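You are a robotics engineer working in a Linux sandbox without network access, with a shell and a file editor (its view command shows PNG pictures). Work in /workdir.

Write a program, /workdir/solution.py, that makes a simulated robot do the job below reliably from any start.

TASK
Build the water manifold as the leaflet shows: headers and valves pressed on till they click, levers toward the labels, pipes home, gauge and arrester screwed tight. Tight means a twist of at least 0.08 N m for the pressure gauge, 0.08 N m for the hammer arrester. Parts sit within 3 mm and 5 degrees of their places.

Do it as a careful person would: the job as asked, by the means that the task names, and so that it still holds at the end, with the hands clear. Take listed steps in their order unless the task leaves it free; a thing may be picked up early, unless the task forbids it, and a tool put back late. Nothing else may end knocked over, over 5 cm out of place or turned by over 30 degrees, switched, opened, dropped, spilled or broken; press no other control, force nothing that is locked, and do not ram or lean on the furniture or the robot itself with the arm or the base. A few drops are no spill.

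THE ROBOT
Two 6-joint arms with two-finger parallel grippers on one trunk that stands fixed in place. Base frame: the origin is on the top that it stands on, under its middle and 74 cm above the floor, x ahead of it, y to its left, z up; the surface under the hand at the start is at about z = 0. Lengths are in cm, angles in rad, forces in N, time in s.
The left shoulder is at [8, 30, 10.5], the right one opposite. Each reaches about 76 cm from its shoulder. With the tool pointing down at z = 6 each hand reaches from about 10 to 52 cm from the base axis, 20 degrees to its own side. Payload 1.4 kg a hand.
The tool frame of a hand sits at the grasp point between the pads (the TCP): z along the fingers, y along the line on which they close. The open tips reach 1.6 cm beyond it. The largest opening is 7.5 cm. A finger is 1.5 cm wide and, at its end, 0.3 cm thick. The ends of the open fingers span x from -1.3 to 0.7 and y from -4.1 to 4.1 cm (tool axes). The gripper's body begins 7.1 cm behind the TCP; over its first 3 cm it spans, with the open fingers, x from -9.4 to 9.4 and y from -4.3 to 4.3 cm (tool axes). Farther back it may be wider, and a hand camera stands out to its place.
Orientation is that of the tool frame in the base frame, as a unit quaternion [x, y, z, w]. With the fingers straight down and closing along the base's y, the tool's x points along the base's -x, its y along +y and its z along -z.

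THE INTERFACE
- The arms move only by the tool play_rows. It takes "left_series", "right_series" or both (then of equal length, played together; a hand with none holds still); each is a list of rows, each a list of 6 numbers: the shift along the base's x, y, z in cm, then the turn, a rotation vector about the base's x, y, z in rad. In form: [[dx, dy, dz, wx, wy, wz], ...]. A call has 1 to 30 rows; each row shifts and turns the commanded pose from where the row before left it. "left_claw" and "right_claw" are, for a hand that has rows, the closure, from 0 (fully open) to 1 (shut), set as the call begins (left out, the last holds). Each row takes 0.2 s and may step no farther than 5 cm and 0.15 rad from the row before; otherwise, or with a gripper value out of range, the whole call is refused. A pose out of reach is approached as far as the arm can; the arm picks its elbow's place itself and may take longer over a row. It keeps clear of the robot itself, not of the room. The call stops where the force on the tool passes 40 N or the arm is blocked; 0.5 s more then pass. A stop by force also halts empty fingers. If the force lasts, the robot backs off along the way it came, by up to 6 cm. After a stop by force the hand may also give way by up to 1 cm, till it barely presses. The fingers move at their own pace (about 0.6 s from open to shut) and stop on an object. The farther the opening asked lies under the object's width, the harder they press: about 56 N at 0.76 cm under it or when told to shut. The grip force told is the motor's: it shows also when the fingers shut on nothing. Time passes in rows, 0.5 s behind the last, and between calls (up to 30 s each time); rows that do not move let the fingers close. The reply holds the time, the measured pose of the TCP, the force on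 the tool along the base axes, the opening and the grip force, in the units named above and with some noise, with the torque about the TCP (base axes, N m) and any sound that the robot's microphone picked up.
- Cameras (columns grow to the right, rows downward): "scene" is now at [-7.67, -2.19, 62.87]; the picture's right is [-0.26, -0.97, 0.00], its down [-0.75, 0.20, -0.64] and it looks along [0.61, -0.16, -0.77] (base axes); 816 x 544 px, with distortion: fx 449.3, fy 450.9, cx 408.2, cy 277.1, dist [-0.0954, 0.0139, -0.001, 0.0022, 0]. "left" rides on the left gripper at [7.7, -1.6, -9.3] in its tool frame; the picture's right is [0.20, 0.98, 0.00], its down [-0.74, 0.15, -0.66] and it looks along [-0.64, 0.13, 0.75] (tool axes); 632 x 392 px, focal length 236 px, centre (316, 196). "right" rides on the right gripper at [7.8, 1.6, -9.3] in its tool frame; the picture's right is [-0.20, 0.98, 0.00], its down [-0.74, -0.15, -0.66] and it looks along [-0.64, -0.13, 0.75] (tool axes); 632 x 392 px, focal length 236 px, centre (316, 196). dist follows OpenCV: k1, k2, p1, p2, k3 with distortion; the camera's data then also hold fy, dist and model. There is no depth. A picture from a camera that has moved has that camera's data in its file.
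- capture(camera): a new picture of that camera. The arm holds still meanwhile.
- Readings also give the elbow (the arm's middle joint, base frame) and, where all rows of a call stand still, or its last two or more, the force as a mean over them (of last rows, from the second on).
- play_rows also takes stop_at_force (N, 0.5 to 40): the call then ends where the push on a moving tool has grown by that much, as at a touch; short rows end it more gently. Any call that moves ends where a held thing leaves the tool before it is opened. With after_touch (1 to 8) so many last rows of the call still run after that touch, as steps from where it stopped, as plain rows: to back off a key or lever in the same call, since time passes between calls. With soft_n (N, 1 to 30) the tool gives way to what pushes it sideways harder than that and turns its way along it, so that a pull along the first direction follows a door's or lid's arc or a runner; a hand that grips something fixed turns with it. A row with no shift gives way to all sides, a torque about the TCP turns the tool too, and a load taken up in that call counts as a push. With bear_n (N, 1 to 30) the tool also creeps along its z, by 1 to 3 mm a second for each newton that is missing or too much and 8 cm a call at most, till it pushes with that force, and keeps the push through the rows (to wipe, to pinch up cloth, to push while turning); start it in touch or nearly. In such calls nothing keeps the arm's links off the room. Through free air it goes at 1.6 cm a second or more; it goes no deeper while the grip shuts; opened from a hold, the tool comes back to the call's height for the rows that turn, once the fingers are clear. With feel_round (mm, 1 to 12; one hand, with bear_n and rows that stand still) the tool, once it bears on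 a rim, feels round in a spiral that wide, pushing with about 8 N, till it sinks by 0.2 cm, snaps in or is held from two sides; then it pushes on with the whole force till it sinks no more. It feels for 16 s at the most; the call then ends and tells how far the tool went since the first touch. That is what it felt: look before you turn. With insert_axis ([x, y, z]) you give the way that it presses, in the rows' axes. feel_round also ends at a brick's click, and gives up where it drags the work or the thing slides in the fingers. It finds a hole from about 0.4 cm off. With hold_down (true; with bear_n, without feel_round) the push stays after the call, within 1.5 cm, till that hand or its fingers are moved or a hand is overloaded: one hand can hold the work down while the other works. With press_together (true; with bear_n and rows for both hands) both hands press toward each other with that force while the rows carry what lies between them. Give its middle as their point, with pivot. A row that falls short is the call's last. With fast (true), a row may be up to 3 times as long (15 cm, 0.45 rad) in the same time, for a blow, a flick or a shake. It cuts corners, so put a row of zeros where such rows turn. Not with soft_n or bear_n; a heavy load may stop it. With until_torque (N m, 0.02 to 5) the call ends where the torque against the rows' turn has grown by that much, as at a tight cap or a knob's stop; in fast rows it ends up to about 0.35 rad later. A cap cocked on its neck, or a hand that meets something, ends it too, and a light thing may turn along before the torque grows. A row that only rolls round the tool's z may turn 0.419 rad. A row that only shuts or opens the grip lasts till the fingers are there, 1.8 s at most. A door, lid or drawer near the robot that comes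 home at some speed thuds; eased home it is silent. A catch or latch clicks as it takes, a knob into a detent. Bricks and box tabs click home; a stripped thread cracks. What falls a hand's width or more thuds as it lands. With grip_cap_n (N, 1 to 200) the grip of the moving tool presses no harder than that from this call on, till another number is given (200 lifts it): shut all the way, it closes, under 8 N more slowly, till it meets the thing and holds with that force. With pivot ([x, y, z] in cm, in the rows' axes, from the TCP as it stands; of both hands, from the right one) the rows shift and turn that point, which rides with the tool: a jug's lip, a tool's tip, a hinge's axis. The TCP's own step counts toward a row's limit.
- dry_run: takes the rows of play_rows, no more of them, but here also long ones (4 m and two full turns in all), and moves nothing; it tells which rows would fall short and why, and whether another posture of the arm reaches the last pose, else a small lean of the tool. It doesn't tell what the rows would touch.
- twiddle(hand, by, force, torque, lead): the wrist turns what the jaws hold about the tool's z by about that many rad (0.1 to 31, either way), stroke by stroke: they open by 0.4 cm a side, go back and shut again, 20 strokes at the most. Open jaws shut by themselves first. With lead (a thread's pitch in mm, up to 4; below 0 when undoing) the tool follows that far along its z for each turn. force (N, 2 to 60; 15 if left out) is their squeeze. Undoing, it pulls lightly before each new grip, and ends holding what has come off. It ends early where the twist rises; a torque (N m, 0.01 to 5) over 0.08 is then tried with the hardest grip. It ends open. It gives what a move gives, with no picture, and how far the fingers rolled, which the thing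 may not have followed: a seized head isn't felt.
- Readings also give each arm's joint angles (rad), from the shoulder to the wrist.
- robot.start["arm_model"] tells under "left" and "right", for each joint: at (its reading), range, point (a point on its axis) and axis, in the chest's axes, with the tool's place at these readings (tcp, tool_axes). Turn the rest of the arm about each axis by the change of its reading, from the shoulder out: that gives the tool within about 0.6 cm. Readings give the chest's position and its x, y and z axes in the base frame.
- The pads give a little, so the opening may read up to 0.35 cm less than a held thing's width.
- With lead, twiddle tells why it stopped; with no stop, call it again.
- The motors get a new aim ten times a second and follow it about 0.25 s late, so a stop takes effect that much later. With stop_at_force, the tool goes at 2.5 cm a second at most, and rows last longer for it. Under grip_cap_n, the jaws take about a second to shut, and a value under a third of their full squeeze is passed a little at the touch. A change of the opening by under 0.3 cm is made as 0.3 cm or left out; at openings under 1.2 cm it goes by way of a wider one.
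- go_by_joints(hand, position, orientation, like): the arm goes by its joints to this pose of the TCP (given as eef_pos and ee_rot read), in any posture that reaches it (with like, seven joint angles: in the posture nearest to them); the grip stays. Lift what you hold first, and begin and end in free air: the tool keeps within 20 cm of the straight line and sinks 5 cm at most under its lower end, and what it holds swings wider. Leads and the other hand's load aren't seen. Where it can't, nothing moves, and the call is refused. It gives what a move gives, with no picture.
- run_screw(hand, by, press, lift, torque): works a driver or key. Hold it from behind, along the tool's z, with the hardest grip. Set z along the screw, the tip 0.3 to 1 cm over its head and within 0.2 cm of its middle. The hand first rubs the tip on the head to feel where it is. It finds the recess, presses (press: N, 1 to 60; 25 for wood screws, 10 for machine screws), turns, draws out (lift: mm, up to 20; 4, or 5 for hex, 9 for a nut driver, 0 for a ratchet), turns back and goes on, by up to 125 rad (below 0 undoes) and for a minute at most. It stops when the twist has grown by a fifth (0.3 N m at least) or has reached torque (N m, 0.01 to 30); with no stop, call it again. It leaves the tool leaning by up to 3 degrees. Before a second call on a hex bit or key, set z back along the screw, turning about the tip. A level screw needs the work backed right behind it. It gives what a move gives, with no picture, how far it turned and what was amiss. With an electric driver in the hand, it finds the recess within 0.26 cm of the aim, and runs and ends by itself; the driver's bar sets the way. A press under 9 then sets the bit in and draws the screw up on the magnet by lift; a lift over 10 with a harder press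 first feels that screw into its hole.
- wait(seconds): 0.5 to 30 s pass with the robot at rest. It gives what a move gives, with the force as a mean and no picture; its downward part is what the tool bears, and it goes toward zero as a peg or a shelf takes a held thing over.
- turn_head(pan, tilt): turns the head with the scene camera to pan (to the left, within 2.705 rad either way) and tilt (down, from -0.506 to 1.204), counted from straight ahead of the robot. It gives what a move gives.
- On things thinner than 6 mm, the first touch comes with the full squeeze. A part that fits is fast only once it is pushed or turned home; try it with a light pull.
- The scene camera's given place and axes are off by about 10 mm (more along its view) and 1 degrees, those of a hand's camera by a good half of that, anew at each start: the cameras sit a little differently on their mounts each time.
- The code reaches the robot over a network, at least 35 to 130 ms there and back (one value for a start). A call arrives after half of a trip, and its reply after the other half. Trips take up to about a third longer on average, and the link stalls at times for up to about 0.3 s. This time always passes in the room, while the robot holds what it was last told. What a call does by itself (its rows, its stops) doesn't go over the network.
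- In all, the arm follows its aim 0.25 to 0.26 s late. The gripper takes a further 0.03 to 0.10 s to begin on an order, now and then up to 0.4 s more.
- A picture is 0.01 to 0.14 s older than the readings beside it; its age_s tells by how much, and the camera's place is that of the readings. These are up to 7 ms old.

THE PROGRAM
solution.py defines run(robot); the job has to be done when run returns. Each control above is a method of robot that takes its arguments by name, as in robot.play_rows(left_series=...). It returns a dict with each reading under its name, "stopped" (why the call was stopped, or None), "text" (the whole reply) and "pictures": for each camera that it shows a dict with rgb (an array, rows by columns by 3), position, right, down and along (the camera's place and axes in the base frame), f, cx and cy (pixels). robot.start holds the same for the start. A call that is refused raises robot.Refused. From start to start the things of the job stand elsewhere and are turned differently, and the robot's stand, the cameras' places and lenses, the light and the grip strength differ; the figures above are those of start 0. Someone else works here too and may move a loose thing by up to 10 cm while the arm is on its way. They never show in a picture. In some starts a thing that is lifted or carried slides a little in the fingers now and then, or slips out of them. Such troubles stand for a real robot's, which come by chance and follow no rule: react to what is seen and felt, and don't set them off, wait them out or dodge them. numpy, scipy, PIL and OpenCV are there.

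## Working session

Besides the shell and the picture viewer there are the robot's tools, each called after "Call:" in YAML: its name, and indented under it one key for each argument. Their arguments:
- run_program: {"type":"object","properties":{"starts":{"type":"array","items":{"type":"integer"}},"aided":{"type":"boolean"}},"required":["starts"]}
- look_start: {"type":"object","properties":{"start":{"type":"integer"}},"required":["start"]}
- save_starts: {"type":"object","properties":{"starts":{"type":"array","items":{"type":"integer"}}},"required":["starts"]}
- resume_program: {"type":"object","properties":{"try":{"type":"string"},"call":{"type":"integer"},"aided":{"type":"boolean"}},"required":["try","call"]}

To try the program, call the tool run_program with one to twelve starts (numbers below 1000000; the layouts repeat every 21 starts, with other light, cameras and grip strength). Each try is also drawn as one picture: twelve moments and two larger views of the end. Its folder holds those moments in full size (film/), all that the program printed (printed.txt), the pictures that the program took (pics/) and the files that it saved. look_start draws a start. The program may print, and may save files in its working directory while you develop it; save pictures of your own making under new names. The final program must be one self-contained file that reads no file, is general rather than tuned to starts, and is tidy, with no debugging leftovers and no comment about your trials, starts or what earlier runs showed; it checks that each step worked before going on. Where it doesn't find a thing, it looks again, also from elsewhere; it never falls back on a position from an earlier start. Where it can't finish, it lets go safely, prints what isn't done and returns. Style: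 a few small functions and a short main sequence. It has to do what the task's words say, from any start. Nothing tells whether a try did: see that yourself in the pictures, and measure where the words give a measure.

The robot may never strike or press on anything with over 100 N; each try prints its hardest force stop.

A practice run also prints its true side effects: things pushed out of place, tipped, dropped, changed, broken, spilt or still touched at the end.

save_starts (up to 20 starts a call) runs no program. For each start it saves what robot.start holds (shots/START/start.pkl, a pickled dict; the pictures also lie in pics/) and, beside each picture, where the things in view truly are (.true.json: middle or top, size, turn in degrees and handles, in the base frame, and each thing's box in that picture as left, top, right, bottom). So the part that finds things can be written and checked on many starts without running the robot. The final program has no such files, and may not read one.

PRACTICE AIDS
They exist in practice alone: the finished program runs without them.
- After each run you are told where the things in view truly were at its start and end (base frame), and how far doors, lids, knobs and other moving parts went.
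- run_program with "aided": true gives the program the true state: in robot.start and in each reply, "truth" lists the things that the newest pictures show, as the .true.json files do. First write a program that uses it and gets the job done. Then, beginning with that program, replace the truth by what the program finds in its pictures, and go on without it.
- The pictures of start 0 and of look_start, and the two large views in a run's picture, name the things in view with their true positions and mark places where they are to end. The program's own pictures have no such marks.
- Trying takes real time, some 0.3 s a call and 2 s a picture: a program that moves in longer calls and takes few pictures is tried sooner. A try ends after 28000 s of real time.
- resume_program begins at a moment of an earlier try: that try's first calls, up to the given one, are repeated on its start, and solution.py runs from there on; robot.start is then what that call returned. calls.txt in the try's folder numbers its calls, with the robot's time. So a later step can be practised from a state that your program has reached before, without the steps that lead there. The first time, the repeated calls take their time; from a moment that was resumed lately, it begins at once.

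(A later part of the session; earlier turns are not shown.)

```bash
cd /workdir; cat src/30_kit.py src/70_plan.py
```

```text
# ---------------------------------------------------------------- the kit
# A part's frame has its origin under the part and is turned as the part sits on the plate: x away from the
# labels, y toward the inlets. The plate's frame has its origin in the middle of its top.

PITCH = 5.5
BOARD_TOP, PLATE_TOP = 0.9, 1.8
COLD_ROW, HOT_ROW, FIRST_OUTLET = -3.5, 6.5, 8.8
RACK_HOLES = [(x, y, BOARD_TOP - PLATE_TOP) for x in (4.5, 11.5) for y in (-25, -31, -37)]


def stud_at(outlets):
    return -PITCH * (outlets - 1) - 6.3


def header_body(band, outlets):
    axis, stud = shift(1.6 * EZ) @ ALONG_Y, stud_at(outlets)
    solids = [(COPPER, rod(1.4, stud + 4.6, 2.8, axis)), (band, rod(1.4, stud + 3.0, stud + 4.6, axis)),
              (COPPER, rod(1.4, stud + 1.4, stud + 3.0, axis)), (COPPER, rod(1.1, 5.6, 7.6, axis)),
              (BRASS, box((-1.6, 1.6), (2.8, 5.6), (0, 3.2), 0.2)),
              (BRASS, box((-1.6, 1.6), (stud - 1.4, stud + 1.4), (0, 3.2), 0.2)),
              (BRASS, rod(0.47, 3.2, 4.35, shift(stud * EY), 16))]
    for k in range(outlets):
        at = shift(-PITCH * k * EY)
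        solids += [(COPPER, lathe([(0.78, 3.35), (0.78, 5.5), (0.68, 5.6)], at, 16)), (COPPER, rod(1, 2, 3.35, at, 16))]
    return Body(solids)


def valve_body(lever):
    return Body([(WHITE, rod(1.15, 0, 0.3)), (WHITE, rod(1.15, 6.5, 6.8)),
                 (BRASS, rod(1.16, 0.3, 2.4)), (BRASS, rod(1.16, 4.4, 6.5)),
                 (BRASS, lathe([(1.0, 2.4), (1.1, 3.4), (1.0, 4.4)], sides=16)),
                 (BRASS, rod(0.5, -1.8, -0.9, shift(3.4 * EZ) @ ALONG_X, 12)),
                 (lever, box((-2.22, -1.8), (-0.7, 0.7), (2.7, 6.4), 0.12))])


def plate_body():
    def label(colour, x, y, height, width):
        return colour, box((x - height / 2, x + height / 2), (y - width / 2, y + width / 2), (-0.01, 0.005))

    solids = [(GREY, box((-10, 10), (-18, 18), (-0.4, 0)))]
    for row, outlets, colour in ((COLD_ROW, 4, BLUE), (HOT_ROW, 2, RED)):
        stud = FIRST_OUTLET + stud_at(outlets)
        solids += [label(CREAM, row - 3.8, FIRST_OUTLET - PITCH * k, 1.85, 4.65) for k in range(outlets)]
        solids += [label(colour, row - 3.8, stud, 2.0, 5.0)]
        prong = [(1.45, 0), (1.95, 0), (1.45, 2.13), (1.7, 2.72), (1.95, 2.72)]
        for y, side in product((FIRST_OUTLET + 2.2, stud + 2.0), (-1, 1)):
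            solids.append((WHITE, np.array([(row + side * x, y + b, z) for x, z in prong for b in (-0.58, 0.58)])))
    return Body(solids)


def fixture_bodies():
    """What comes with the plate, in its frame: table, board, pipe rack, pegs and leaflet."""
    top = BOARD_TOP - PLATE_TOP
    pegs = [(x, y) for x in (-12.5, -5) for y in (-24, -31, -38)] + [(-6, 38), (6, 38)]
    leaflet = [(x, y, z) for x, z in ((17.6, -PLATE_TOP), (30, 26), (42, -PLATE_TOP)) for y in (-21, 21)]
    return [Body([solid]) for solid in (
        (WOOD, box((-46, 38), (-58, 58), (-6, -PLATE_TOP))), (WOOD, box((-17.5, 17.5), (-44, 44), (-PLATE_TOP, top))),
        (WOOD, box((2.5, 13.5), (-39.5, -22.5), (top, top + 1.8))), (WHITE, np.array(leaflet)),
        *((WOOD, rod(0.65, top, top + 1.0, shift((x, y, 0)), 8)) for x, y in pegs))]


@lru_cache(None)
def finger_body(width):
    """The fingers and the palm, in the tool's frame."""
    levels = ((1.6, 0, 0.3, -0.43), (-0.74, 0.03, 0.66, -2.37), (-5.2, 0.42, 2.45, -6.7), (-6.1, 0.45, 2.45, -7.7))
    solids = []
    for side in (-1, 1):
        rings = [[(x, side * (width / 2 + y), z) for x in (0.7, back) for y in ys] for z, *ys, back in levels]
        solids += [(DARK, np.array(a + b)) for a, b in zip(rings, rings[1:])]
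    return Body(solids + [(ANY, box((-9.4, 0.75), (-width / 2 - 2.5, -width / 2 + 2.5), (-7.4, -6.2))),
                          (ANY, box((-9.4, -4), (width / 2 - 2.5, width / 2 + 2.5), (-7.4, -6.2))),
                          (ANY, box((-7.5, -1.2), (-4.9, 4.9), (-10.1, -7)))])


@lru_cache(None)
def hand_body(width):
    """All of the hand, with its camera and wrist."""
    return Body(finger_body(width).solids + [(ANY, box((6, 9.4), (-3.2, 3.2), (-13, -7.1))),
                                             (ANY, box((-8.5, 9.4), (-3.2, 3.2), (-15, -11))),
                                             (ANY, rod(4, -20.5, -15, shift(WRIST[0] * EX), 8))])


@dataclass(eq=False)
class Kind:
    """A sort of part: its shape, the colour to look for, and the ways in which it may rest."""
    name: str
    family: str
    body: Body
    key: int
    rests: tuple
    weight: float
    round: bool = False


FIXTURES = fixture_bodies()
LINKS = [Body([(DARK, rod(4.2, -3.5, length + 3.5, sides=8))]) for length in (7, UPPER, FORE, 7.4)]
TRUNK = [(Body([(DARK, solid)]), HERE) for solid in (
    rod(3, 0, 60, shift((-3, 0, 0)), 8), box((-6, 6), (-25, 25), (0, 3)), box((2.4, 9.6), (-40, 40), (0, 1)),
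    *(rod(4, 0, 8, shift((6, y, 0)), 12) for y in (-30, 30)))]
UPRIGHT, ON_END = HERE, turn(np.pi * EX)
HEADER_RESTS = (UPRIGHT, ALONG_X, inv(ALONG_X))
VALVE_RESTS = (turn(-13 * DEG * EY) @ ALONG_Y, turn(-167 * DEG * EY) @ ALONG_Y, UPRIGHT, ON_END)
NUT = (BRASS, rod(1.03, 0, 1.3))
PLATE = Kind("mounting plate", "plate", plate_body(), BLUE, (UPRIGHT,), 0)
COLD = Kind("cold water header", "header", header_body(BLUE, 4), BLUE, HEADER_RESTS, 6.3)
HOT = Kind("hot water header", "header", header_body(RED, 2), RED, HEADER_RESTS, 5.2)
GAUGE = Kind("pressure gauge", "gauge", Body([
    (WHITE, rod(2.29, 4.5, 4.6, sides=36)), (DARK, rod(2.5, 2.4, 4.55, sides=36)), NUT,
    (BRASS, rod(0.52, 1.3, 2.4, sides=12))]), GREY, (UPRIGHT, ON_END, ALONG_X), 1.4, True)
ARRESTER = Kind("hammer arrester", "arrester", Body([
    (COPPER, lathe([(0.8, 1.3), (1.24, 2.0), (1.24, 8.45), (0.37, 9.4)])), NUT]), COPPER, (ALONG_X, UPRIGHT), 1.6, True)
BLUE_VALVE, RED_VALVE = (Kind(name + " lever valve", "valve", valve_body(colour), BRASS, VALVE_RESTS, 1.3)
                         for name, colour in (("blue", BLUE), ("red", RED)))
BLUE_PIPE, RED_PIPE, WHITE_PIPE = (
    Kind(name + " plastic pipe", "pipe", Body([(colour, rod(0.8, 0, 9))]), min(colour, GREY), (UPRIGHT, ALONG_X), 0.1, True)
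    for name, colour in (("blue", BLUE), ("red", RED), ("white", WHITE)))


# ---------------------------------------------------------------- choosing grips

LIFT, PLAY = 4.0, 0.3  # how far above a grip the hand starts; the least play between an open finger and a part
SPINS = np.array([turn(k * 30 * DEG * EZ) for k in range(12)])


class Relief:
    """A scene as seen from above: at each level, how far each cell is from anything that reaches higher."""
    CORNER, CELL, SIZE = np.array([-8, -76, -0.15], np.float32), np.float32([0.2, 0.2, 0.15]), np.array([380, 680, 150])

    def __init__(self, scene):
        self.heights = np.zeros(self.SIZE[:2], np.float32)
        for body, T in scene:
            corners = self.cells(apply(T, body.verts))
            patch = tuple(slice(lo, hi + 1) for lo, hi in zip(corners.min(0)[:2], corners.max(0)[:2]))
            xy = self.CORNER[:2] + self.CELL[:2] * (np.moveaxis(np.mgrid[patch], 0, -1).reshape(-1, 2) + 0.5)
            eye = np.r_[xy.mean(0), 3000]
            far, _ = body.cast(apply(inv(T), eye), (np.c_[xy, 0 * xy[:, 0]] - eye) / 3000 @ T[:3, :3])
            self.heights[patch] = np.maximum(self.heights[patch], (3000 - far).reshape(self.heights[patch].shape))
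        levels = self.CORNER[2] + self.CELL[2] * (np.arange(self.SIZE[2]) + 0.2)
        self.free = np.stack([np.float16(np.minimum(cv2.distanceTransform(np.uint8(self.heights < z), cv2.DIST_L2, 5), 50))
                              for z in levels], -1)

    def cells(self, pts):
        return np.clip((np.float32(pts) - self.CORNER) / self.CELL, 0, self.SIZE - 1).astype(np.int32)

    def room(self, pts):
        """How far these points could move sideways before meeting something."""
        return (self.free[tuple(np.moveaxis(self.cells(pts), -1, 0))] - 0.5) * self.CELL[0]


def handles(kind):
    """Where a kind may be gripped: middle, closing line, width, cost, and whether it can be fitted by that grip."""
    def line(bearing):
        return rot(bearing * DEG * EZ)[:, 0]

    if kind.family == "header":
        outlets, middle = (4, -8.6) if kind is COLD else (2, -3.2)
        along = np.arange(0, 1 - PITCH * outlets, -PITCH / 2)
        return [*(((0, y, 1.6), EX, 2.8, 0.15 * abs(y - middle), abs(y - middle) < 3.5) for y in along),
                *(((0, y, 1.6), EZ, 2.8, 0.5 + 0.15 * abs(y - middle), False) for y in along[1::2]),
                *(((0, y, 4.6), EY, 1.56, 0.5 + 0.15 * abs(y - middle), False) for y in along[::2])]
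    if kind.family == "valve":
        return [((0, 0, 5.4), EY, 2.32, 0, True), ((0, 0, 3.4), EZ, 6.8, 2.5, False),
                *(((0, 0, 5.4), line(b), 2.32, 0.5, False) for b in (60, 120)),
                *(((0, 0, z), line(b), 2.32, cost, False) for z, cost in ((0.7, 1.5), (1.5, 0.8)) for b in (13, 50, 90, 130, 167)),
                *(((-0.53, -0.01 * b, z), line(b), 3.42, cost + abs(b) / 20 - 0.5, False) for b in (-25, -10, 10, 25)
                  for z, cost in ((3.0, 0.4), (3.9, 0), (4.9, 0), (5.9, 0.8)))]
    return {"gauge": [((0, 0, 3.5), EY, 5.0, 0, True), ((0, 0, 0.65), EY, 1.95, 0.6, False), ((0, 1.5, 3.5), EZ, 2.2, 1, False)],
            "arrester": [((0, 0, z), EY, 2.48, cost, z > 4) for z, cost in ((3.2, 0.4), (4.8, 0), (6.6, 0.1))],
            "pipe": [((0, 0, z), EY, 1.6, cost, z > 5) for z, cost in ((4, 0.2), (5.6, 0), (7.4, 0.1))]}[kind.family]


@lru_cache(None)
def hand_points(width):
    """Points all over a hand, closest together at the fingertips."""
    body = hand_body(round(width + 2 * PLAY, 2))
    grid = np.mgrid[-9:9.1:1.8, -5.4:5.5:1.8, -6.5:-15:-1.8].reshape(3, -1).T
    kept = [*body.verts[:48]]
    for p in np.vstack([body.verts, body.wire, grid[body.gap(grid) < 0]]):
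        if norm(np.array(kept) - p, axis=1).min() > 0.8 - 0.12 * p[2]:
            kept.append(p)
    return np.float32(np.unique(kept, axis=0))


@dataclass
class Grip:
    """A way to hold a part: the tool's pose in the part's frame, and the handle's middle and width."""
    T: np.ndarray
    middle: tuple
    width: float
    cost: float
    fits: bool


@lru_cache(None)
def grips(kind):
    """All the grips on a kind, in one list for each width."""
    found = {}
    for (middle, line, width, cost, fits), flip, lean, (depth, extra) in product(
            handles(kind), (1, -1), range(-180, 180, 9), ((-0.4, 0), (0.3, 0.3), (0.7, 0.5), (1.05, 1.2))):
        y = flip * line
        z = rot(lean * DEG * y) @ (EX if line is EZ else -EZ)
        T = frame(middle - depth * z, z, np.cross(y, z))
        if kind.body.gap(apply(T, hand_points(width)), 0.2).min() > 0.12:
            found.setdefault(width, []).append(Grip(T, middle, width, cost + extra, fits and abs(lean) <= 45))
    return list(found.values())


def placed(poses, pts):
    return pts @ np.float32(poses[:, :3, :3].transpose(0, 2, 1)) + np.float32(poses[:, None, :3, 3])


@lru_cache(999)
def handy_grips(kind, group, up):
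    """Which grips of a group come from above and slide onto the part freely, when 'up' in its frame points up."""
    some, R = grips(kind)[group], inv(frame((0, 0, 0), up, np.array([0.3, 0.5, 0.1])))
    tools = R @ np.array([grip.T for grip in some])
    handy = np.nonzero((tools[:, 2, 2] < -np.cos(64 * DEG)) & (abs(tools[:, 2, 1]) < 0.6))[0]
    for height in (0.8, 1.7, 2.8, LIFT):
        pts = placed(inv(R) @ backed(tools[handy], height), hand_points(some[0].width))
        handy = handy[kind.body.gap(pts.reshape(-1, 3), 0.2).reshape(pts.shape[:2]).min(1) > 0.1]
    return handy


def same_poses(part):
    """The poses that a part can't be told apart in."""
    flips = [HERE, turn(np.pi * EX, part.kind.body.mid)] if part.kind.family == "pipe" else [HERE]
    return [part.T @ flip @ spin for flip in flips for spin in (SPINS if part.kind.round else [HERE])]


def resting_places(bench, relief, part, held, count=200):
    """Poses, with their costs, in which a part may be put down: on free and level spots. As a last resort, a held
    part may be let go of just above such a spot, whichever way up it is."""
    spots = apply(bench.plate, [(x, y, 0) for x in (-22, -13.7, -7, -1.5, 4, 10) for y in range(-40, 51, 5)])
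    spots[:, 2] = bench.ground(spots)
    costs = 0.15 * np.maximum(8 - relief.room(spots + EZ), 0) + 0.01 * norm(spots - part.place, axis=1)
    costs += 0.02 * norm(spots - apply(bench.plate, (-12, -4, 0)), axis=1)
    rests = [(R, 0, 0.5 * (R is not UPRIGHT)) for R in part.kind.rests if R is not ON_END]
    body, found, used = part.kind.body, [], []
    for k in np.argsort(costs):
        if len(found) < count and sum(norm(spots[k] - spot) < 9 for spot in used) < 2:
            before = len(found)
            for (R, height, extra), spin in product(rests + [(pose(part.T[:3, :3]), 1, 80)] * held, SPINS):
                T = shift(spots[k]) @ spin @ shift(-np.r_[apply(R, body.mid)[:2], apply(R, body.verts)[:, 2].min() - height]) @ R
                pts = apply(T, body.wire[::7]) * (1, 1, 0) + (spots[k, 2] + 0.3) * EZ
                if relief.room(pts).min() > 1.5 and (bench.ground(pts + 0.1 * (pts - spots[k])) == spots[k, 2]).all():
                    found.append((T, costs[k] + extra))
            used += [spots[k]] * (len(found) > before)
    return found


def elbow_room(arm, postures, pts):
    """How far a hand's points keep from its own shoulder and upper arm."""
    yaw, pitch = SIDE[arm.hand] * postures[:, :1], postures[:, 1:2]
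    ahead = np.cos(yaw) * EX + np.sin(yaw) * EY
    along = (np.sin(pitch) * ahead + np.cos(pitch) * EZ)[:, None]
    d = pts - (2 * ahead + (6, -30 * SIDE[arm.hand], 10.5))[:, None]
    t = np.clip((d * along).sum(2), 0, UPPER)
    return (norm(d - t[..., None] * along, axis=2) - np.interp(t, (1, 5), (3.9, 2.8))).min(1)


def grip_costs(arm, relief, tools, width, least_leeway):
    """What each of these tool poses costs an arm, and how much wider than the part the fingers may open there."""
    cost, slack = np.full(len(tools), np.inf), np.zeros(len(tools))
    at, above = arm.posture_for(tools), arm.posture_for(backed(tools, LIFT))
    spare = np.minimum(leeway(at), leeway(above) + 0.03)
    ok = np.nonzero((spare > least_leeway) & (tools[:, 2, 2] < -np.cos(64 * DEG)) & (abs(tools[:, 2, 1]) < 0.6))[0]
    hand = hand_points(width)
    margin = np.clip(-0.08 * hand[:, 2], 0, 0.7)
    for some in (slice(None, None, 7), slice(None)):
        pts = placed(tools[ok], hand[some])
        room = (relief.room(pts - margin[some, None] * np.float32(EZ)) - margin[some]).min(1)
        ok, pts, room = ok[room > 0.1], pts[room > 0.1], room[room > 0.1]
    reach = norm(tools[ok, :2, 3] - (6, -30 * SIDE[arm.hand]), axis=1)
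    cramp, near = np.zeros(len(ok)), reach < 25
    cramp[near] = np.maximum(3 - elbow_room(arm, at[ok][near], pts[near]), 0)
    slack[ok] = 2 * PLAY + np.clip(room - PLAY, 0, 1.4)
    cost[ok] = (5 * np.maximum(0.25 - spare[ok], 0) + np.maximum(reach - 50, 0) / 4 + 0.5 * cramp ** 2 + 99 * (cramp > 2.7)
                + 0.7 / np.minimum(room + PLAY, 2) + sum(np.maximum(2 - 4 * norm(above[ok] - q, axis=1), 0) for q in arm.shunned))
    cost += 0.6 * (np.arccos(np.clip(-tools[:, 2, 2], -1, 1)) / (45 * DEG)) ** 2 + 3 * tools[:, 2, 1] ** 2
    return np.where(cost < 99, cost, np.inf), slack


def plan(bench, part, seat, holder=None):
    """The first move of the best way to get a part to its seat, by as many as three grips; None if there is none.
    With no seat it ends at a resting place. With a holder it begins with that arm's grip, and ends wherever it can."""
    kind, relief = part.kind, Relief(bench.things(part)[1:] + TRUNK)
    starts = [part.T] if holder else same_poses(part)
    ends = same_poses(Part(kind, bench.plate @ seat.T))[:len(SPINS)] if seat else []
    places = [(T, 0) for T in starts] + resting_places(bench, relief, part, bool(holder)) + [(T, 0) for T in ends]
    number = np.arange(len(places))
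    is_start, is_end = number < len(starts), number >= len(places) - len(ends)
    groups = [(arm, some, k) for arm in bench.arms for k, some in enumerate(grips(kind))]
    groups += [(holder, [replace(holder.grip, T=inv(holder.held.T))], None)] if holder else []
    ways, tables = [(arm, grip) for arm, some, _ in groups for grip in some], []
    for arm, some, k in groups:
        tools, table = np.array([grip.T for grip in some]), np.full((2, len(places), len(some)), np.inf, np.float32)
        for p, (T, extra) in enumerate(places):
            handy = [0] if k is None else handy_grips(kind, k, tuple(T[2, :3].round(2)))
            least = (0.07 if is_start[p] or is_end[p] else 0.15) / (2 if k is None else 1)
            table[:, p, handy] = grip_costs(arm, relief, T @ tools[handy], some[0].width, least)
            table[0, p] += extra / 2
        tables.append(table)
    cost, slack = np.concatenate(tables, 2)
    cost += [grip.cost / 2 for _, grip in ways]
    cost[np.ix_(is_end, [not grip.fits for _, grip in ways])] = np.inf
    if holder:
        cost[0], cost[0, -1] = np.inf, 0
    moves = cheapest_moves(cost, is_start, np.where(is_end, 0, np.where(is_start | bool(seat and not holder), np.inf, 50)))
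    for a, g, b in moves:
        arm, grip = ways[g]
        width, release = np.minimum(grip.width + slack[[a, b], g], OPEN).tolist()
        return SimpleNamespace(arm=arm, grip=grip, start=places[a][0], goal=places[b][0], final=is_end[b], width=width,
                               release=release, cost=cost[a, g], steps=len(moves))


def cheapest_moves(cost, is_start, finish):
    """The cheapest chain of (place, grip, next place); cost has a row for each place, and finish is the cost of ending there."""
    onward, tables = finish, []
    for _ in range(3):
        by_grip = (cost[np.isfinite(onward)] + onward[np.isfinite(onward), None]).min(0)
        tables.append((onward, by_grip))
        from_place = (cost + by_grip).min(1) + 2
        onward = np.where(is_start, np.inf, np.minimum(finish, from_place))
    place, moves = np.argmin(np.where(is_start, from_place, np.inf)), []
    left = from_place[place] if is_start[place] else np.inf
    while left < finish[place]:
        onward, by_grip = tables.pop()
        grip = np.argmin(cost[place] + by_grip)
        moves.append((place, grip, np.argmin(cost[:, grip] + onward)))
        place = moves[-1][2]
        left = onward[place]
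    return moves
```

```bash
cd /workdir; cat src/40_view.py src/45_find.py; cat dev/hooks.py dev/sb.sh dev/lg.sh dev/ed.py
```

```text
# ---------------------------------------------------------------- pictures
# A scene is a list of (body, pose).

class View:
    """An undistorted picture; T is the pose of its camera."""

    def __init__(self, pic):
        self.focal = np.array([pic["f"], pic.get("fy", pic["f"])])
        self.centre = np.array([pic["cx"] - 0.5, pic["cy"] - 0.5])
        rgb = np.ascontiguousarray(pic["rgb"])
        if "dist" in pic:
            K = np.vstack([np.c_[np.diag(self.focal), self.centre], EZ])
            rgb = cv2.undistort(rgb, K, np.asarray(pic["dist"], float))
        self.rgb, self.size = np.float32(rgb), np.array(rgb.shape[1::-1])
        axes = np.column_stack([pic["right"], pic["down"], pic["along"]])
        self.T = pose(Rotation.from_matrix(axes).as_matrix(), pic["position"])

    def project(self, pts, T=HERE):
        c = apply(inv(self.T) @ T, pts)
        return c[..., :2] / np.maximum(c[..., 2:], 0.5) * self.focal + self.centre

    def rays(self, uv):
        return np.c_[(uv - self.centre) / self.focal, np.ones(len(uv))] @ self.T[:3, :3].T

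    def on_level(self, uv, z):
        d = self.rays(uv)
        return self.T[:3, 3] + d * ((z - self.T[2, 3]) / np.minimum(d[:, 2], -1e-3))[:, None]

    def grid(self, step):
        return np.mgrid[step // 2:self.size[0]:step, step // 2:self.size[1]:step].reshape(2, -1).T

    def inside(self, uv, border=4):
        return ((uv > border) & (uv < self.size - 1 - border)).all(-1)

    def sample(self, image, uv):
        uv = np.clip(uv + 0.5, 0, self.size - 1).astype(int)
        return image[uv[..., 1], uv[..., 0]]

    def cast(self, scene, uv):
        """What these pixels should show: depth, number of the solid (0 on: of the first body) and colour."""
        rays, count = self.rays(uv), 0
        far, solid, colour = np.full(len(uv), np.inf), np.full(len(uv), -1), np.full(len(uv), ANY)
        for body, T in scene:
            d, k = body.cast(apply(inv(T), self.T[:3, 3]), rays @ T[:3, :3])
            hit = d < far
            far[hit], solid[hit], colour[hit] = d[hit], count + k[hit], body.colour[k[hit]]
            count += len(body.solids)
        return far, solid, colour

    def balance(self, scene):
        """Works out shades that don't depend on the light, taking the wood and the plate as the standard."""
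        mix = np.float32([[1 / 6] * 3, [1, 0, -1], [-2.34, 4, -1.66]])
        shade = cv2.transform(np.log(cv2.GaussianBlur(self.rgb, (0, 0), 0.6) + 10), mix)
        uv = self.grid(20)
        colour = self.cast(scene, uv)[2]
        known = (colour == WOOD) | (colour == GREY)
        shade -= np.median((self.sample(shade, uv) - SHADES[colour])[known if known.sum() > 20 else ...], 0)
        self.shade = np.clip(shade, np.float32([-9, -0.5, -1.4]), np.float32([9, 1, 0.56]))
        self.glint = np.clip((self.rgb.min(2) - 170) / 50, 0, 1)
        hues = np.vstack([SHADES[:GREY, 1:], [(0.15, 0)]]).astype(np.float32)
        self.hue = np.argmin([(self.shade[..., 1] - a) ** 2 + (self.shade[..., 2] - b) ** 2 for a, b in hues], 0)
        return self

    def outline(self, body, T, others, spacing=3.0):
        """The visible points of a body's outline, with their normals and the colours on either side."""
        pts, edges = body.rim(apply(inv(T), self.T[:3, 3]), spacing / self.focal[0])
        uv, depth = self.project(pts, T), apply(inv(self.T) @ T, pts)[:, 2]
        ok = self.inside(uv) & (depth > 2)
        pts, edges, uv, depth = pts[ok], edges[ok], uv[ok], depth[ok]
        along = self.project(pts + 0.01 * (body.verts[edges[:, 1]] - body.verts[edges[:, 0]]), T) - uv
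        out = self.project(pts + 0.01 * (body.planes[edges[:, 2], :3] + body.planes[edges[:, 3], :3]), T) - uv
        n = along[:, ::-1] * (1, -1)
        n *= (np.sign((n * out).sum(1)) / (norm(n, axis=1) + 1e-12))[:, None]
        far, solid, colour = (a.reshape(2, -1) for a in self.cast([(body, T), *others], np.r_[uv - 1.2 * n, uv + 1.2 * n]))
        ok = (solid[0] == edges[:, 4]) & (far[1] > depth - 0.3) & (colour[0] != colour[1])
        return SimpleNamespace(pts=pts[ok], uv=uv[ok], n=n[ok], inner=colour[0][ok], outer=colour[1][ok])

    def edges_near(self, line, reach):
        """How far along its normal the real edge lies from each outline point, and how clear it is."""
        s, rows = np.arange(-reach - 3, reach + 3.01, 0.5), np.arange(len(line.uv))
        xy = np.float32(line.uv[:, None] + s[:, None] * line.n[:, None])
        aside = np.float32(line.n[:, None, ::-1] * (1, -1))

        def profile(image):
            return sum(cv2.remap(image, xy + k * aside, None, cv2.INTER_LINEAR, borderMode=cv2.BORDER_REPLICATE)
                       for k in (-1, 0, 1)) / 3

        def fall(f, w):
            c, n = np.cumsum(f, 1) - f / 2, f.shape[1]
            return (2 * c[:, 6:n - 6] - c[:, 6 - w:n - 6 - w] - c[:, 6 + w:n - 6 + w]) / w

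        shade, shiny = profile(self.shade), (line.inner <= COPPER) & ~np.isin(line.outer, (WHITE, CREAM))
        shade += (SHADES[line.inner][:, None] - shade) * (profile(self.glint) * shiny[:, None])[..., None]
        contrast = SHADES[line.inner] - SHADES[line.outer]
        clear = (fall(shade, 5) * (contrast / norm(contrast, axis=1)[:, None])[:, None]).sum(2)
        s = s[6:-6]
        k = np.argmax(clear * np.exp(-0.5 * (s / reach) ** 2), 1)
        rgb = profile(self.rgb)
        sharp = (fall(rgb, 3) * fall(rgb, 6)[rows, k][:, None]).sum(2)
        j = np.clip(np.argmax(np.where(abs(np.arange(len(s)) - k[:, None]) <= 2, sharp, -1e9), 1), 1, len(s) - 2)
        a, b, c = sharp[rows, j - 1], sharp[rows, j], sharp[rows, j + 1]
        return s[j] + 0.5 * np.clip(0.5 * (a - c) / np.minimum(a - 2 * b + c, -1e-6), -1, 1), clear[rows, k]


def fit(view, body, T, others, spread, reaches=(7, 4, 3, 2, 2), pivot=None, start=None):
    """Moves a body from T until its outline lies on the picture's edges. spread tells how far it may be from
    T (shifts and turns about pivot, in the view's frame). Returns the pose, the share of the outline that
    matches, and the number of outline points."""
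    pivot = apply(T, body.mid) if pivot is None else pivot
    guess, T = T, T if start is None else start
    for reach in reaches:
        line = view.outline(body, T, others)
        if len(line.uv) < 8:
            return SimpleNamespace(T=T, match=0.0, count=0, info=np.zeros((6, 6)))
        offset, clear = view.edges_near(line, reach)
        pts = apply(T, line.pts)
        c = apply(inv(view.T), pts)
        slope = np.c_[line.n, -(line.n * c[:, :2]).sum(1) / c[:, 2]] * view.focal[0] / c[:, 2:] @ view.T[:3, :3].T
        moved = T @ inv(guess)
        J = np.c_[slope, np.cross(pts - apply(moved, pivot), slope)]
        gone = np.r_[apply(moved, pivot) - pivot, rotvec(moved[:3, :3])]
        prior, x = np.diag((reach / np.asarray(spread)) ** 2), np.zeros(6)
        for width in (0.8, 0.6, 0.4, 0.3, 0.3):
            w = (clear > 0.1) / (1 + ((offset - J @ x) / (reach * width)) ** 2)
            info = J.T @ (w[:, None] * J)
            x = np.linalg.solve(info + prior, J.T @ (w * offset) - prior @ gone)
        T = shift(x[:3]) @ turn(x[3:], apply(moved, pivot)) @ T
    match = np.mean((abs(offset - J @ x) < 1.0) & (clear > 0.1))
    return SimpleNamespace(T=T, match=match, count=len(pts), info=info / reach ** 2)


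def likeliest(view, body, T, others, moves, count=3):
    """The few of these moves of a body that bring its outline onto the picture's edges best."""
    line = view.outline(body, T, others, 5.0)
    if len(line.uv) < 8:
        return []
    uv = view.project(apply(T, line.pts) @ moves[:, :3, :3].transpose(0, 2, 1) + moves[:, None, :3, 3])
    shade, contrast = cv2.GaussianBlur(view.shade, (0, 0), 1.3), SHADES[line.inner] - SHADES[line.outer]
    inner, outer = (view.sample(shade, uv + side * line.n) for side in (-2.5, 2.5))
    score = np.clip(((inner - outer) * contrast / norm(contrast, axis=1)[:, None]).sum(2), -0.2, 0.4).mean(1)
    found = []
    for _ in range(count):
        found.append(score.argmax())
        score[norm(uv - uv[found[-1]], axis=2).mean(1) < 7] = -9
    return [moves[k] @ T for k in found]


def track(view, body, T, others, spread, reach=20):
    """Like fit, for a body that may be as many as reach pixels from where it is expected in the picture."""
    eye, ray = view.T[:3, 3], unit(apply(T, body.mid) - view.T[:3, 3])
    steps = np.arange(-reach, reach + 1, 2) / view.focal[0]
    swings = np.array([turn(frame(eye, ray, view.T[:3, 0])[:3, :2] @ v, eye) for v in product(steps, steps)])
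    fits = [fit(view, body, T, others, spread, start=start) for start in [T] + likeliest(view, body, T, others, swings)]
    return max(fits, key=lambda f: f.match * min(f.count, 40))


# ---------------------------------------------------------------- finding parts

@dataclass(eq=False)
class Part:
    kind: Kind
    T: np.ndarray
    match: float = 1.0
    sure: bool = False  # seen clearly and from close by

    @property
    def place(self):
        return apply(self.T, self.kind.body.mid)


@lru_cache(None)
def core_points(kind):
    """Points along the middle of each solid, with their hues."""
    pts, hues = [], []
    for colour, corners in kind.body.solids:
        lo, hi = corners.min(0), corners.max(0)
        half = np.maximum((hi - lo) / 2 - max(0.5, (hi - lo).min() / 2), 0)
        axes = [np.linspace(-h, h, 1 + min(int(1.5 * h), 4)) if h > 0.7 else [0] for h in half]
        pts += [(lo + hi) / 2 + p for p in product(*axes)]
        hues += [min(colour, GREY)] * (len(pts) - len(hues))
    return np.array(pts), np.array(hues)


@lru_cache(None)
def stencil(kind, rest):
    """For a way of resting: the pose about an anchor of the key colour, the anchor's height, and marks
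    (point, hue, weight) that tell where a hue should show and, by weights below zero, where it shouldn't."""
    pts, hues = core_points(kind)
    T = shift(-apply(kind.rests[rest], pts[hues == kind.key].mean(0))) @ kind.rests[rest]
    verts = apply(T, kind.body.verts)
    weights = 1 / np.sqrt(np.bincount(hues)[hues])
    a = np.arange(0, 2 * np.pi, np.pi / 6)
    ways = np.c_[np.cos(a), np.sin(a), 0 * a]
    level = verts[np.argmax(verts @ ways.T, 0)] * (1, 1, 0) + 0.9 * ways
    main = np.bincount(hues).argmax()
    marks = np.r_[apply(T, pts), level], np.r_[hues, [main] * 12], np.r_[weights / weights.sum(), [-0.06] * 12]
    return T, -verts[:, 2].min(), marks


def guesses(view, kind, seeds, ground, count):
    """Rough poses of a kind whose marks agree with the picture, anchored at the seed pixels; the best first."""
    maps = np.stack([cv2.GaussianBlur(np.float32(view.hue == hue), (0, 0), 1.2) for hue in range(GREY + 1)], -1)
    found = []
    for rest, R in enumerate(kind.rests):
        T, height, (marks, hues, weights) = stencil(kind, rest)
        spots = view.on_level(seeds, BOARD_TOP + height)
        spots = view.on_level(seeds, ground(spots) + height)
        spots = spots[np.unique((spots / 0.5).round(), axis=0, return_index=True)[1]]
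        steps = 1 if kind.round and abs(R[2, 2]) > 0.9 else max(24, int(3 * norm(kind.body.hi - kind.body.lo)))
        turns = [turn(EZ * 2 * np.pi * k / steps) for k in range(steps)]
        score = np.zeros((steps, len(spots)))
        for k, Z in enumerate(turns):
            uv = np.clip(view.project(spots[:, None] + apply(Z, marks)) + 0.5, 0, view.size - 1).astype(int)
            score[k] = maps[uv[..., 1], uv[..., 0], hues] @ weights
        for _ in range(count if len(spots) else 0):
            k, i = np.unravel_index(score.argmax(), score.shape)
            if score[k, i] < 0.25:
                break
            found.append((score[k, i], shift(spots[i]) @ turns[k] @ T))
            alike = abs((np.arange(steps) - k + steps // 2) % steps - steps // 2) <= steps // 6
            score[np.ix_(alike, norm(spots - spots[i], axis=1) < 2.2)] = 0
    return found


def colour_match(view, part, others):
    """The pixels within a part's outline; how well their hues agree with it, all colours counting alike; and how
    many more of them agree with it than with what lies behind."""
    uv = view.project(part.kind.body.verts, part.T)
    lo, hi = np.maximum(uv.min(0), 0), np.minimum(uv.max(0), view.size - 1)
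    step = max(1.0, np.sqrt(np.prod(np.maximum(hi - lo, 0)) / 2500))
    uv = np.mgrid[lo[0]:hi[0]:step, lo[1]:hi[1]:step].reshape(2, -1).T
    far, _, colour = view.cast([(part.kind.body, part.T)], uv)
    uv, far, colour = (a[np.isfinite(far)] for a in (uv, far, colour))
    behind, _, backdrop = view.cast(others, uv)
    uv, colour, backdrop = (a[far < behind + 0.3] for a in (uv, colour, np.where(backdrop == ANY, WOOD, backdrop)))
    if len(uv) < 10:
        return SimpleNamespace(uv=uv, agreement=0.0, unseen=True, gain=0.0)
    hue, want = view.sample(view.hue, uv), np.minimum(colour, GREY)
    lit = np.clip(view.sample(view.shade, uv)[:, 0] / (SHADES[colour, 0] * 0.5 + 1e-6), 0, 1)
    right = np.select([hue == want, (want <= COPPER) & (view.sample(view.glint, uv) > 0.5),
                       (want + hue == COPPER + RED) & (hue * want > 0), (want == GREY) & (hue == WOOD)],
                      [np.where(colour >= WHITE, lit, 1), 1, 0.6, 0.4])
    weights = 1 / np.sqrt(np.bincount(colour)[colour])
    unseen = any(np.sum((want == mark) & (hue == mark)) < 4 for mark in (RED, BLUE) if mark in part.kind.body.colour)
    return SimpleNamespace(uv=uv, agreement=right @ weights / weights.sum() * (0.8 if unseen else 1), unseen=unseen,
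                           gain=(right - (hue == np.minimum(backdrop, GREY))).sum() * step ** 2)


def overlap(a, b):
    """Whether two parts would take up the same room."""
    return any((p.kind.body.gap(apply(inv(p.T) @ q.T, core_points(q.kind)[0]), 1.0) < 0.05).any()
               for p, q in ((a, b), (b, a)))


def alike(a, b):
    corners = box(*np.c_[a.kind.body.lo, a.kind.body.hi]) * (EZ if a.kind.round else 1)
    return a.kind is b.kind and norm(apply(a.T, corners) - apply(b.T, corners), axis=1).max() < 1.0


def suspects(view, kinds, others, ground, region, count=8):
    """Rough guesses at parts of these kinds within region (a test for points), the likeliest first."""
    uv, rough = view.grid(2), []
    uv = uv[region(view.on_level(uv, 3.0))]
    for key in sorted({kind.key for kind in kinds}):
        seeds = uv[view.sample(cv2.erode(np.uint8(view.hue == key), np.ones((2, 2))), uv) > 0]
        seeds = seeds[np.unique((view.on_level(seeds, 3.0) / 0.4).round(), axis=0, return_index=True)[1]]
        seeds = seeds[np.isin(view.cast(others, seeds)[2], (WOOD, ANY) + (GREY,) * (key != GREY))]
        rough += [Part(kind, T, score) for kind in kinds if kind.key == key and len(seeds)
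                  for score, T in guesses(view, kind, seeds, ground, count)]
    return sorted(rough, key=lambda part: -part.match)


def lookalikes(part):
    """What a part is easily taken for: a header rolled over, a valve end for end or of the other colour."""
    if part.kind.family == "header":
        poses = [part.T @ turn(k * 90 * DEG * EY, 1.6 * EZ) for k in (1, 2, 3)]
        return [Part(part.kind, T) for T in poses if T[2, 2] > -0.5]
    flipped = part.T @ turn(np.pi * EX, part.kind.body.mid)
    return [Part(kind, T) for kind in (BLUE_VALVE, RED_VALVE) for T in (part.T, flipped) if part.kind.family == "valve"]


def weigh(view, rough, others, known=()):
    """Fits guessed parts to a picture's edges, and weighs the evidence for each."""
    found = list(known)
    for guess in rough:
        body, scale = guess.kind.body, view.focal[0] / norm(guess.place - view.T[:3, 3])
        size = norm(body.hi - body.lo)
        near = [(other, T) for other, T in others if hides(view, other, T, guess.place, size / 2 + 2)]
        if any(alike(guess, f.part) for f in found) or colour_match(view, guess, near).agreement < 0.3:
            continue
        reaches = [r for r in (18, 11) if r < scale * size / 15] + [7, 4, 3, 2, 2]
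        seen = fit(view, body, guess.T, near, (1.5, 1.5, 0.4, 1.5 / size, 1.5 / size, 0.4), reaches)
        if seen.count > max(10, 0.4 * len(view.outline(body, seen.T, []).uv)):
            colours = colour_match(view, Part(guess.kind, seen.T), near)
            match = seen.match * colours.agreement
            part = Part(guess.kind, seen.T, match, match > 0.45 and scale > 8 and not colours.unseen)
            found.append(SimpleNamespace(part=part, uv=colours.uv, evidence=colours.gain * np.sqrt(match) * (1 + 0.05 * guess.sure)))
    return found


def winners(view, found):
    """Of parts that would explain the same pixels or take the same room, the one with the most evidence."""
    kept = []
    for f in sorted(found, key=lambda f: -f.evidence):
        taken = np.isfinite(view.cast([(p.kind.body, p.T) for p in kept], f.uv)[0])
        if f.part.match > 0.3 and taken.mean() < 0.4 and not any(overlap(f.part, other) for other in kept):
            kept.append(f.part)
    return kept


def recognise(view, rough, others):
    """Which of these guessed parts, or of their lookalikes, a picture shows."""
    found = weigh(view, rough, others)
    return winners(view, weigh(view, [p for part in winners(view, found) for p in lookalikes(part)], others, found))


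def hides(view, body, T, point, radius):
    """Whether a body may show in a picture within radius of a point."""
    eye, middle = view.T[:3, 3], apply(T, body.mid)
    spans = [np.arcsin(min(1.0, r / norm(p - eye))) for p, r in ((point, radius), (middle, norm(body.hi - body.mid)))]
    return max(spans) > 1.5 or angle(point - eye, middle - eye) < sum(spans)


# ---- dev hooks
import pickle as _pk, time as _tm, os as _os, traceback as _tb
np.set_printoptions(precision=2, suppress=True, linewidth=200)
_log = open('log.txt', 'w'); _S = SimpleNamespace(t=0, n=0, pic=0, truth=None, bench=None, views=[], calls=0)
def LOG(*a):
    print('%6.1f c%d p%d' % (_S.t, _S.calls, _S.pic), *[('%.2f' % x if isinstance(x, (float, np.floating)) else x) for x in a], file=_log, flush=True)
def err(A, B):
    e = step_between(A, B); return '[%s|%s]' % (' '.join('%.2f' % x for x in e[:3]), ' '.join('%.1f' % x for x in e[3:] / DEG))
class Spy:
    def __init__(s, r): s.r = r; s.start = r.start; s.Refused = r.Refused
    def __getattr__(s, name):
        f = getattr(s.r, name)
        def g(**kw):
            out = f(**kw); _S.t = out.get('time', _S.t); _S.calls += 1
            if name == 'capture': _S.pic += 1; _S.truth = out.get('truth')
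            extra = [l for l in out['text'].split('\n') if l and not l.startswith(('left_', 'right_', 'chest', 'head', 'time', 'left joints', 'right joints', 'truth'))]
            if extra and name != 'capture': LOG('   say', name, ' / '.join(extra)[:300])
            return out
        return g
def wrap(name, after, owner=None):
    f = getattr(owner, name) if owner else globals()[name]
    def g(*a, **k):
        t0 = _tm.process_time(); out = f(*a, **k); after(out, _tm.process_time() - t0, *a, **k); return out
    if owner: setattr(owner, name, g)
    else: globals()[name] = g
def keep(tag, view, **kw):
    d = dict(tag=tag, rgb=np.uint8(view.rgb), focal=view.focal, centre=view.centre, T=view.T, truth=_S.truth, t=_S.t, **kw); b = _S.bench
    if b: d.update(plate=b.plate, mounted=[(p.kind.name, p.T) for p in b.mounted], loose=[(p.kind.name, p.T) for p in b.loose], arms=[dict(q=a.q, pose=a.pose, width=a.width, base=a.base, bias=a.bias, mount=a.mount, held=a.held and (a.held.kind.name, a.held.T)) for a in b.arms])
    _pk.dump(d, open('view%03d.pkl' % _S.pic, 'wb'))
wrap('__init__', lambda o, dt, s, r: setattr(_S, 'bench', s), Bench)
wrap('hand_view', lambda o, dt, b, arm: keep(arm.hand, o[0]))
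wrap('head_view', lambda o, dt, b: keep('scene', o[0]))
wrap('track', lambda o, dt, v, body, T, *a, **k: LOG('   track', len(body.solids), 'm', o.match, 'n', o.count, err(T, o.T), 'cpu', dt))
wrap('learn_mount', lambda o, dt, b, arm: LOG('mount', arm.hand, o, err(arm.told_mount, arm.mount)))
wrap('calibrate', lambda o, dt, arm, s: LOG('calib', arm.hand, len(s), arm.bias / DEG, err(HERE, arm.base), err(arm.finger_mount, arm.mount), 'cpu', dt))
wrap('travel', lambda o, dt, b, arm, q: LOG(' travel', arm.hand, arm.pose[:3, 3], 'miss', err(arm.pose_at(q), arm.pose), 'cpu', dt))
def _wt(arm):
    if not arm.held: return 0.0
    q = arm.q; a0 = inverse(arm.hand, arm.aim_for(q)) - arm.sag - q
    return float((inverse(arm.hand, arm.aim) - q)[:4] * STIFFNESS[:4] / BAND[:4] ** 2 / STIFFNESS[:4] @ a0[:4] / (a0[:4] / BAND[:4] ** 2 @ a0[:4]) * arm.held.kind.weight)
wrap('settle', lambda o, dt, arm, T, *a, **k: LOG(' settle', arm.hand, 'miss', err(T, arm.pose), 'F', arm.reply[arm.hand + '_force'], 'tare', arm.tare), Arm)
wrap('update', lambda o, dt, *a, **k: LOG('update', 'cpu', dt, '; '.join('%s %s %.2f' % (p.kind.name[:9], p.place.round(1), p.match) for p in o)))
def _desc(m):
    if not m: return 'NONE'
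    T = m.start @ m.grip.T; G = m.goal @ m.grip.T
    return '%s steps %d h%s w%.1f/%.1f tilt %.0f->%.0f to %s up%.0f cost %.1f' % (m.arm.hand, m.steps, np.round(m.grip.middle, 1), m.width, m.release, angle(T[:3, 2], -EZ) / DEG, angle(G[:3, 2], -EZ) / DEG, m.goal[:3, 3].round(0), m.goal[2, 2], m.cost)
wrap('plan', lambda o, dt, b, part, seat, *a: LOG('PLAN', part.kind.name, part.place, _desc(o), 'cpu', dt))
wrap('set_width', lambda o, dt, arm, w, **k: LOG(' width', w, '->', arm.width, 'grip', arm.reply[arm.hand + '_finger_force']), Arm)
def _true_of(kind, near):
    W = _S.bench.plate @ inv(shift((36.3, -10, PLATE_TOP)))
    c = [(norm(apply(W, t['centre']) - near), apply(W, t['centre']), t) for t in _S.truth or [] if t['name'] == kind.name]
    return min(c, key=lambda x: x[0]) if c else None
def _held(o, dt, b, arm, *a):
    p = apply(arm.pose @ arm.held.T, arm.held.kind.body.mid); t = _true_of(arm.held.kind, p)
    if t: LOG('   held est-true', p - t[1], 'true', t[2]['centre'], 'yaw', t[2]['yaw'], 'tilt', t[2]['tilt'])
wrap('look_at_load', _held)
def _left(o, dt, b, arm, move, seat):
    p = apply(b.plate @ seat.T, seat.kind.body.mid); t = _true_of(seat.kind, p)
    if t: LOG('DONE', seat.kind.name, 'true-seat', t[1] - p, 'true', t[2]['centre'], 'yaw', t[2]['yaw'], 'tilt', t[2]['tilt'], t[2]['foot_top_z'])
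wrap('fit_on', _left); wrap('screw_tight', lambda o, dt, b, seat: _left(o, dt, b, 0, 0, seat))
def _ck(o, dt, b, *a):
    if any(x.held for x in b.arms): return
    _pk.dump(dict(plate=b.plate, mounted=[SEATS.index(p) for p in b.mounted], loose=[(p.kind.name, p.T, p.match, p.sure) for p in b.loose], pic=_S.pic, calls=_S.calls,
        arms=[{k: v for k, v in vars(x).items() if k not in ('robot', 'reply')} for x in b.arms], slack={SEATS.index(k): v for k, v in b.slack.items()}, rest={k: v for k, v in vars(b).items() if k not in ('robot', 'arms', 'plate', 'built', 'mounted', 'loose', 'slack')}), open('ck%d.pkl' % _S.calls, 'wb')); LOG('CK', _S.calls)
wrap('advance', _ck)
_prepare = prepare
def prepare(b):
    robot = b.robot
    if robot.start['time'] < 1:
        _prepare(b); LOG('STOCK', [k.name for k in KINDS if b.misses(k)], len(b.loose)); _ck(0, 0, b); return
    c = [d for f in open('/workdir/dev/resume.txt').read().split() for d in [_pk.load(open('/workdir/runs/' + f, 'rb'))]]
    d = min(c, key=lambda d: sum(norm(a['told'][:3, 3] - robot.start[a['hand'] + '_eef_pos']) for a in d['arms']))
    vars(b).update(d['rest']); b.plate = d['plate']
    _S.calls, _S.pic = d['calls'], d['pic']
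    b.slack = {SEATS[k]: v for k, v in d['slack'].items()}
    for k in d['mounted']: b.add(SEATS[k])
    b.loose = [Part([k for k in KINDS if k.name == n][0], *r) for n, *r in d['loose']]
    for x, a in zip(b.arms, d['arms']): vars(x).update({k: v for k, v in a.items() if k not in ('told', 'aim', 'width')})
_advance = advance
def advance(b, step):
    if step and _S.t - _S.last > 700: LOG('TIMEOUT'); raise KeyboardInterrupt
    n = len(b.mounted) - len(b.slack); _advance(b, step)
    if len(b.mounted) - len(b.slack) > n: _S.last = _S.t
_run = run
def run(robot):
    _S.last = robot.start['time'] + 200
    try: _run(Spy(robot))
    except BaseException: LOG(_tb.format_exc()); print(_tb.format_exc()[-300:])
    LOG('cpu total', _tm.process_time())
#!/bin/bash
# sb.sh RUN [starts]: setbacks and finished parts, compactly
r=$(printf %03d $1); shift
for d in ${@:-$(ls -d /workdir/runs/${r}_start* | sed 's/.*start//' | sort -n)}; do echo -n "== $d: "
grep -E "SETBACK|DONE|DROPPED|Error|TIMEOUT" /workdir/runs/${r}_start$d/log.txt | python3 -c "
import sys,re
o=[];last=None
for l in sys.stdin:
    w=l.split()
    if 'DONE' in l: k='+'+w[4][0]+w[5][0]; s=k
    else: k=re.sub(r'\bthe |lever |plastic |hammer |pressure |water ','',' '.join(w[4:] if 'SETBACK' in l else w[3:]))[:48]; s='[%.0f %s]'%(float(w[0]),k) if w[0][0].isdigit() else l.strip()
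    if k==last and k[0]!='+': o[-1]+='*'
    else: o.append(s)
    last=k
print(' '.join(o))"; done
#!/bin/bash
# lg.sh RUN START [from-time] [to-time] [grep -v pattern]
awk -v a=${3:-0} -v b=${4:-99999} '$1+0>=a && $1+0<=b || $1+0==0' /workdir/runs/$(printf %03d $1)_start$2/log.txt | grep -v -E "${5:-calib|travel|width| CK |track}" | sed -E 's/^ +//; s/ c[0-9]+ p/ p/; s/ +/ /g; s/\[ /[/g; s/ cpu [0-9.]+//' | cut -c1-${W:-190}
def sub(f,a,b,n=1):
    s=open(f).read(); assert a in s,(f,a); open(f,'w').write(s.replace(a,b) if n==0 else s.replace(a,b,n))
def between(f,a,b,new):
    s=open(f).read(); i=s.index(a); j=s.index(b,i) if b else len(s); open(f,'w').write(s[:i]+new+s[j:])
```

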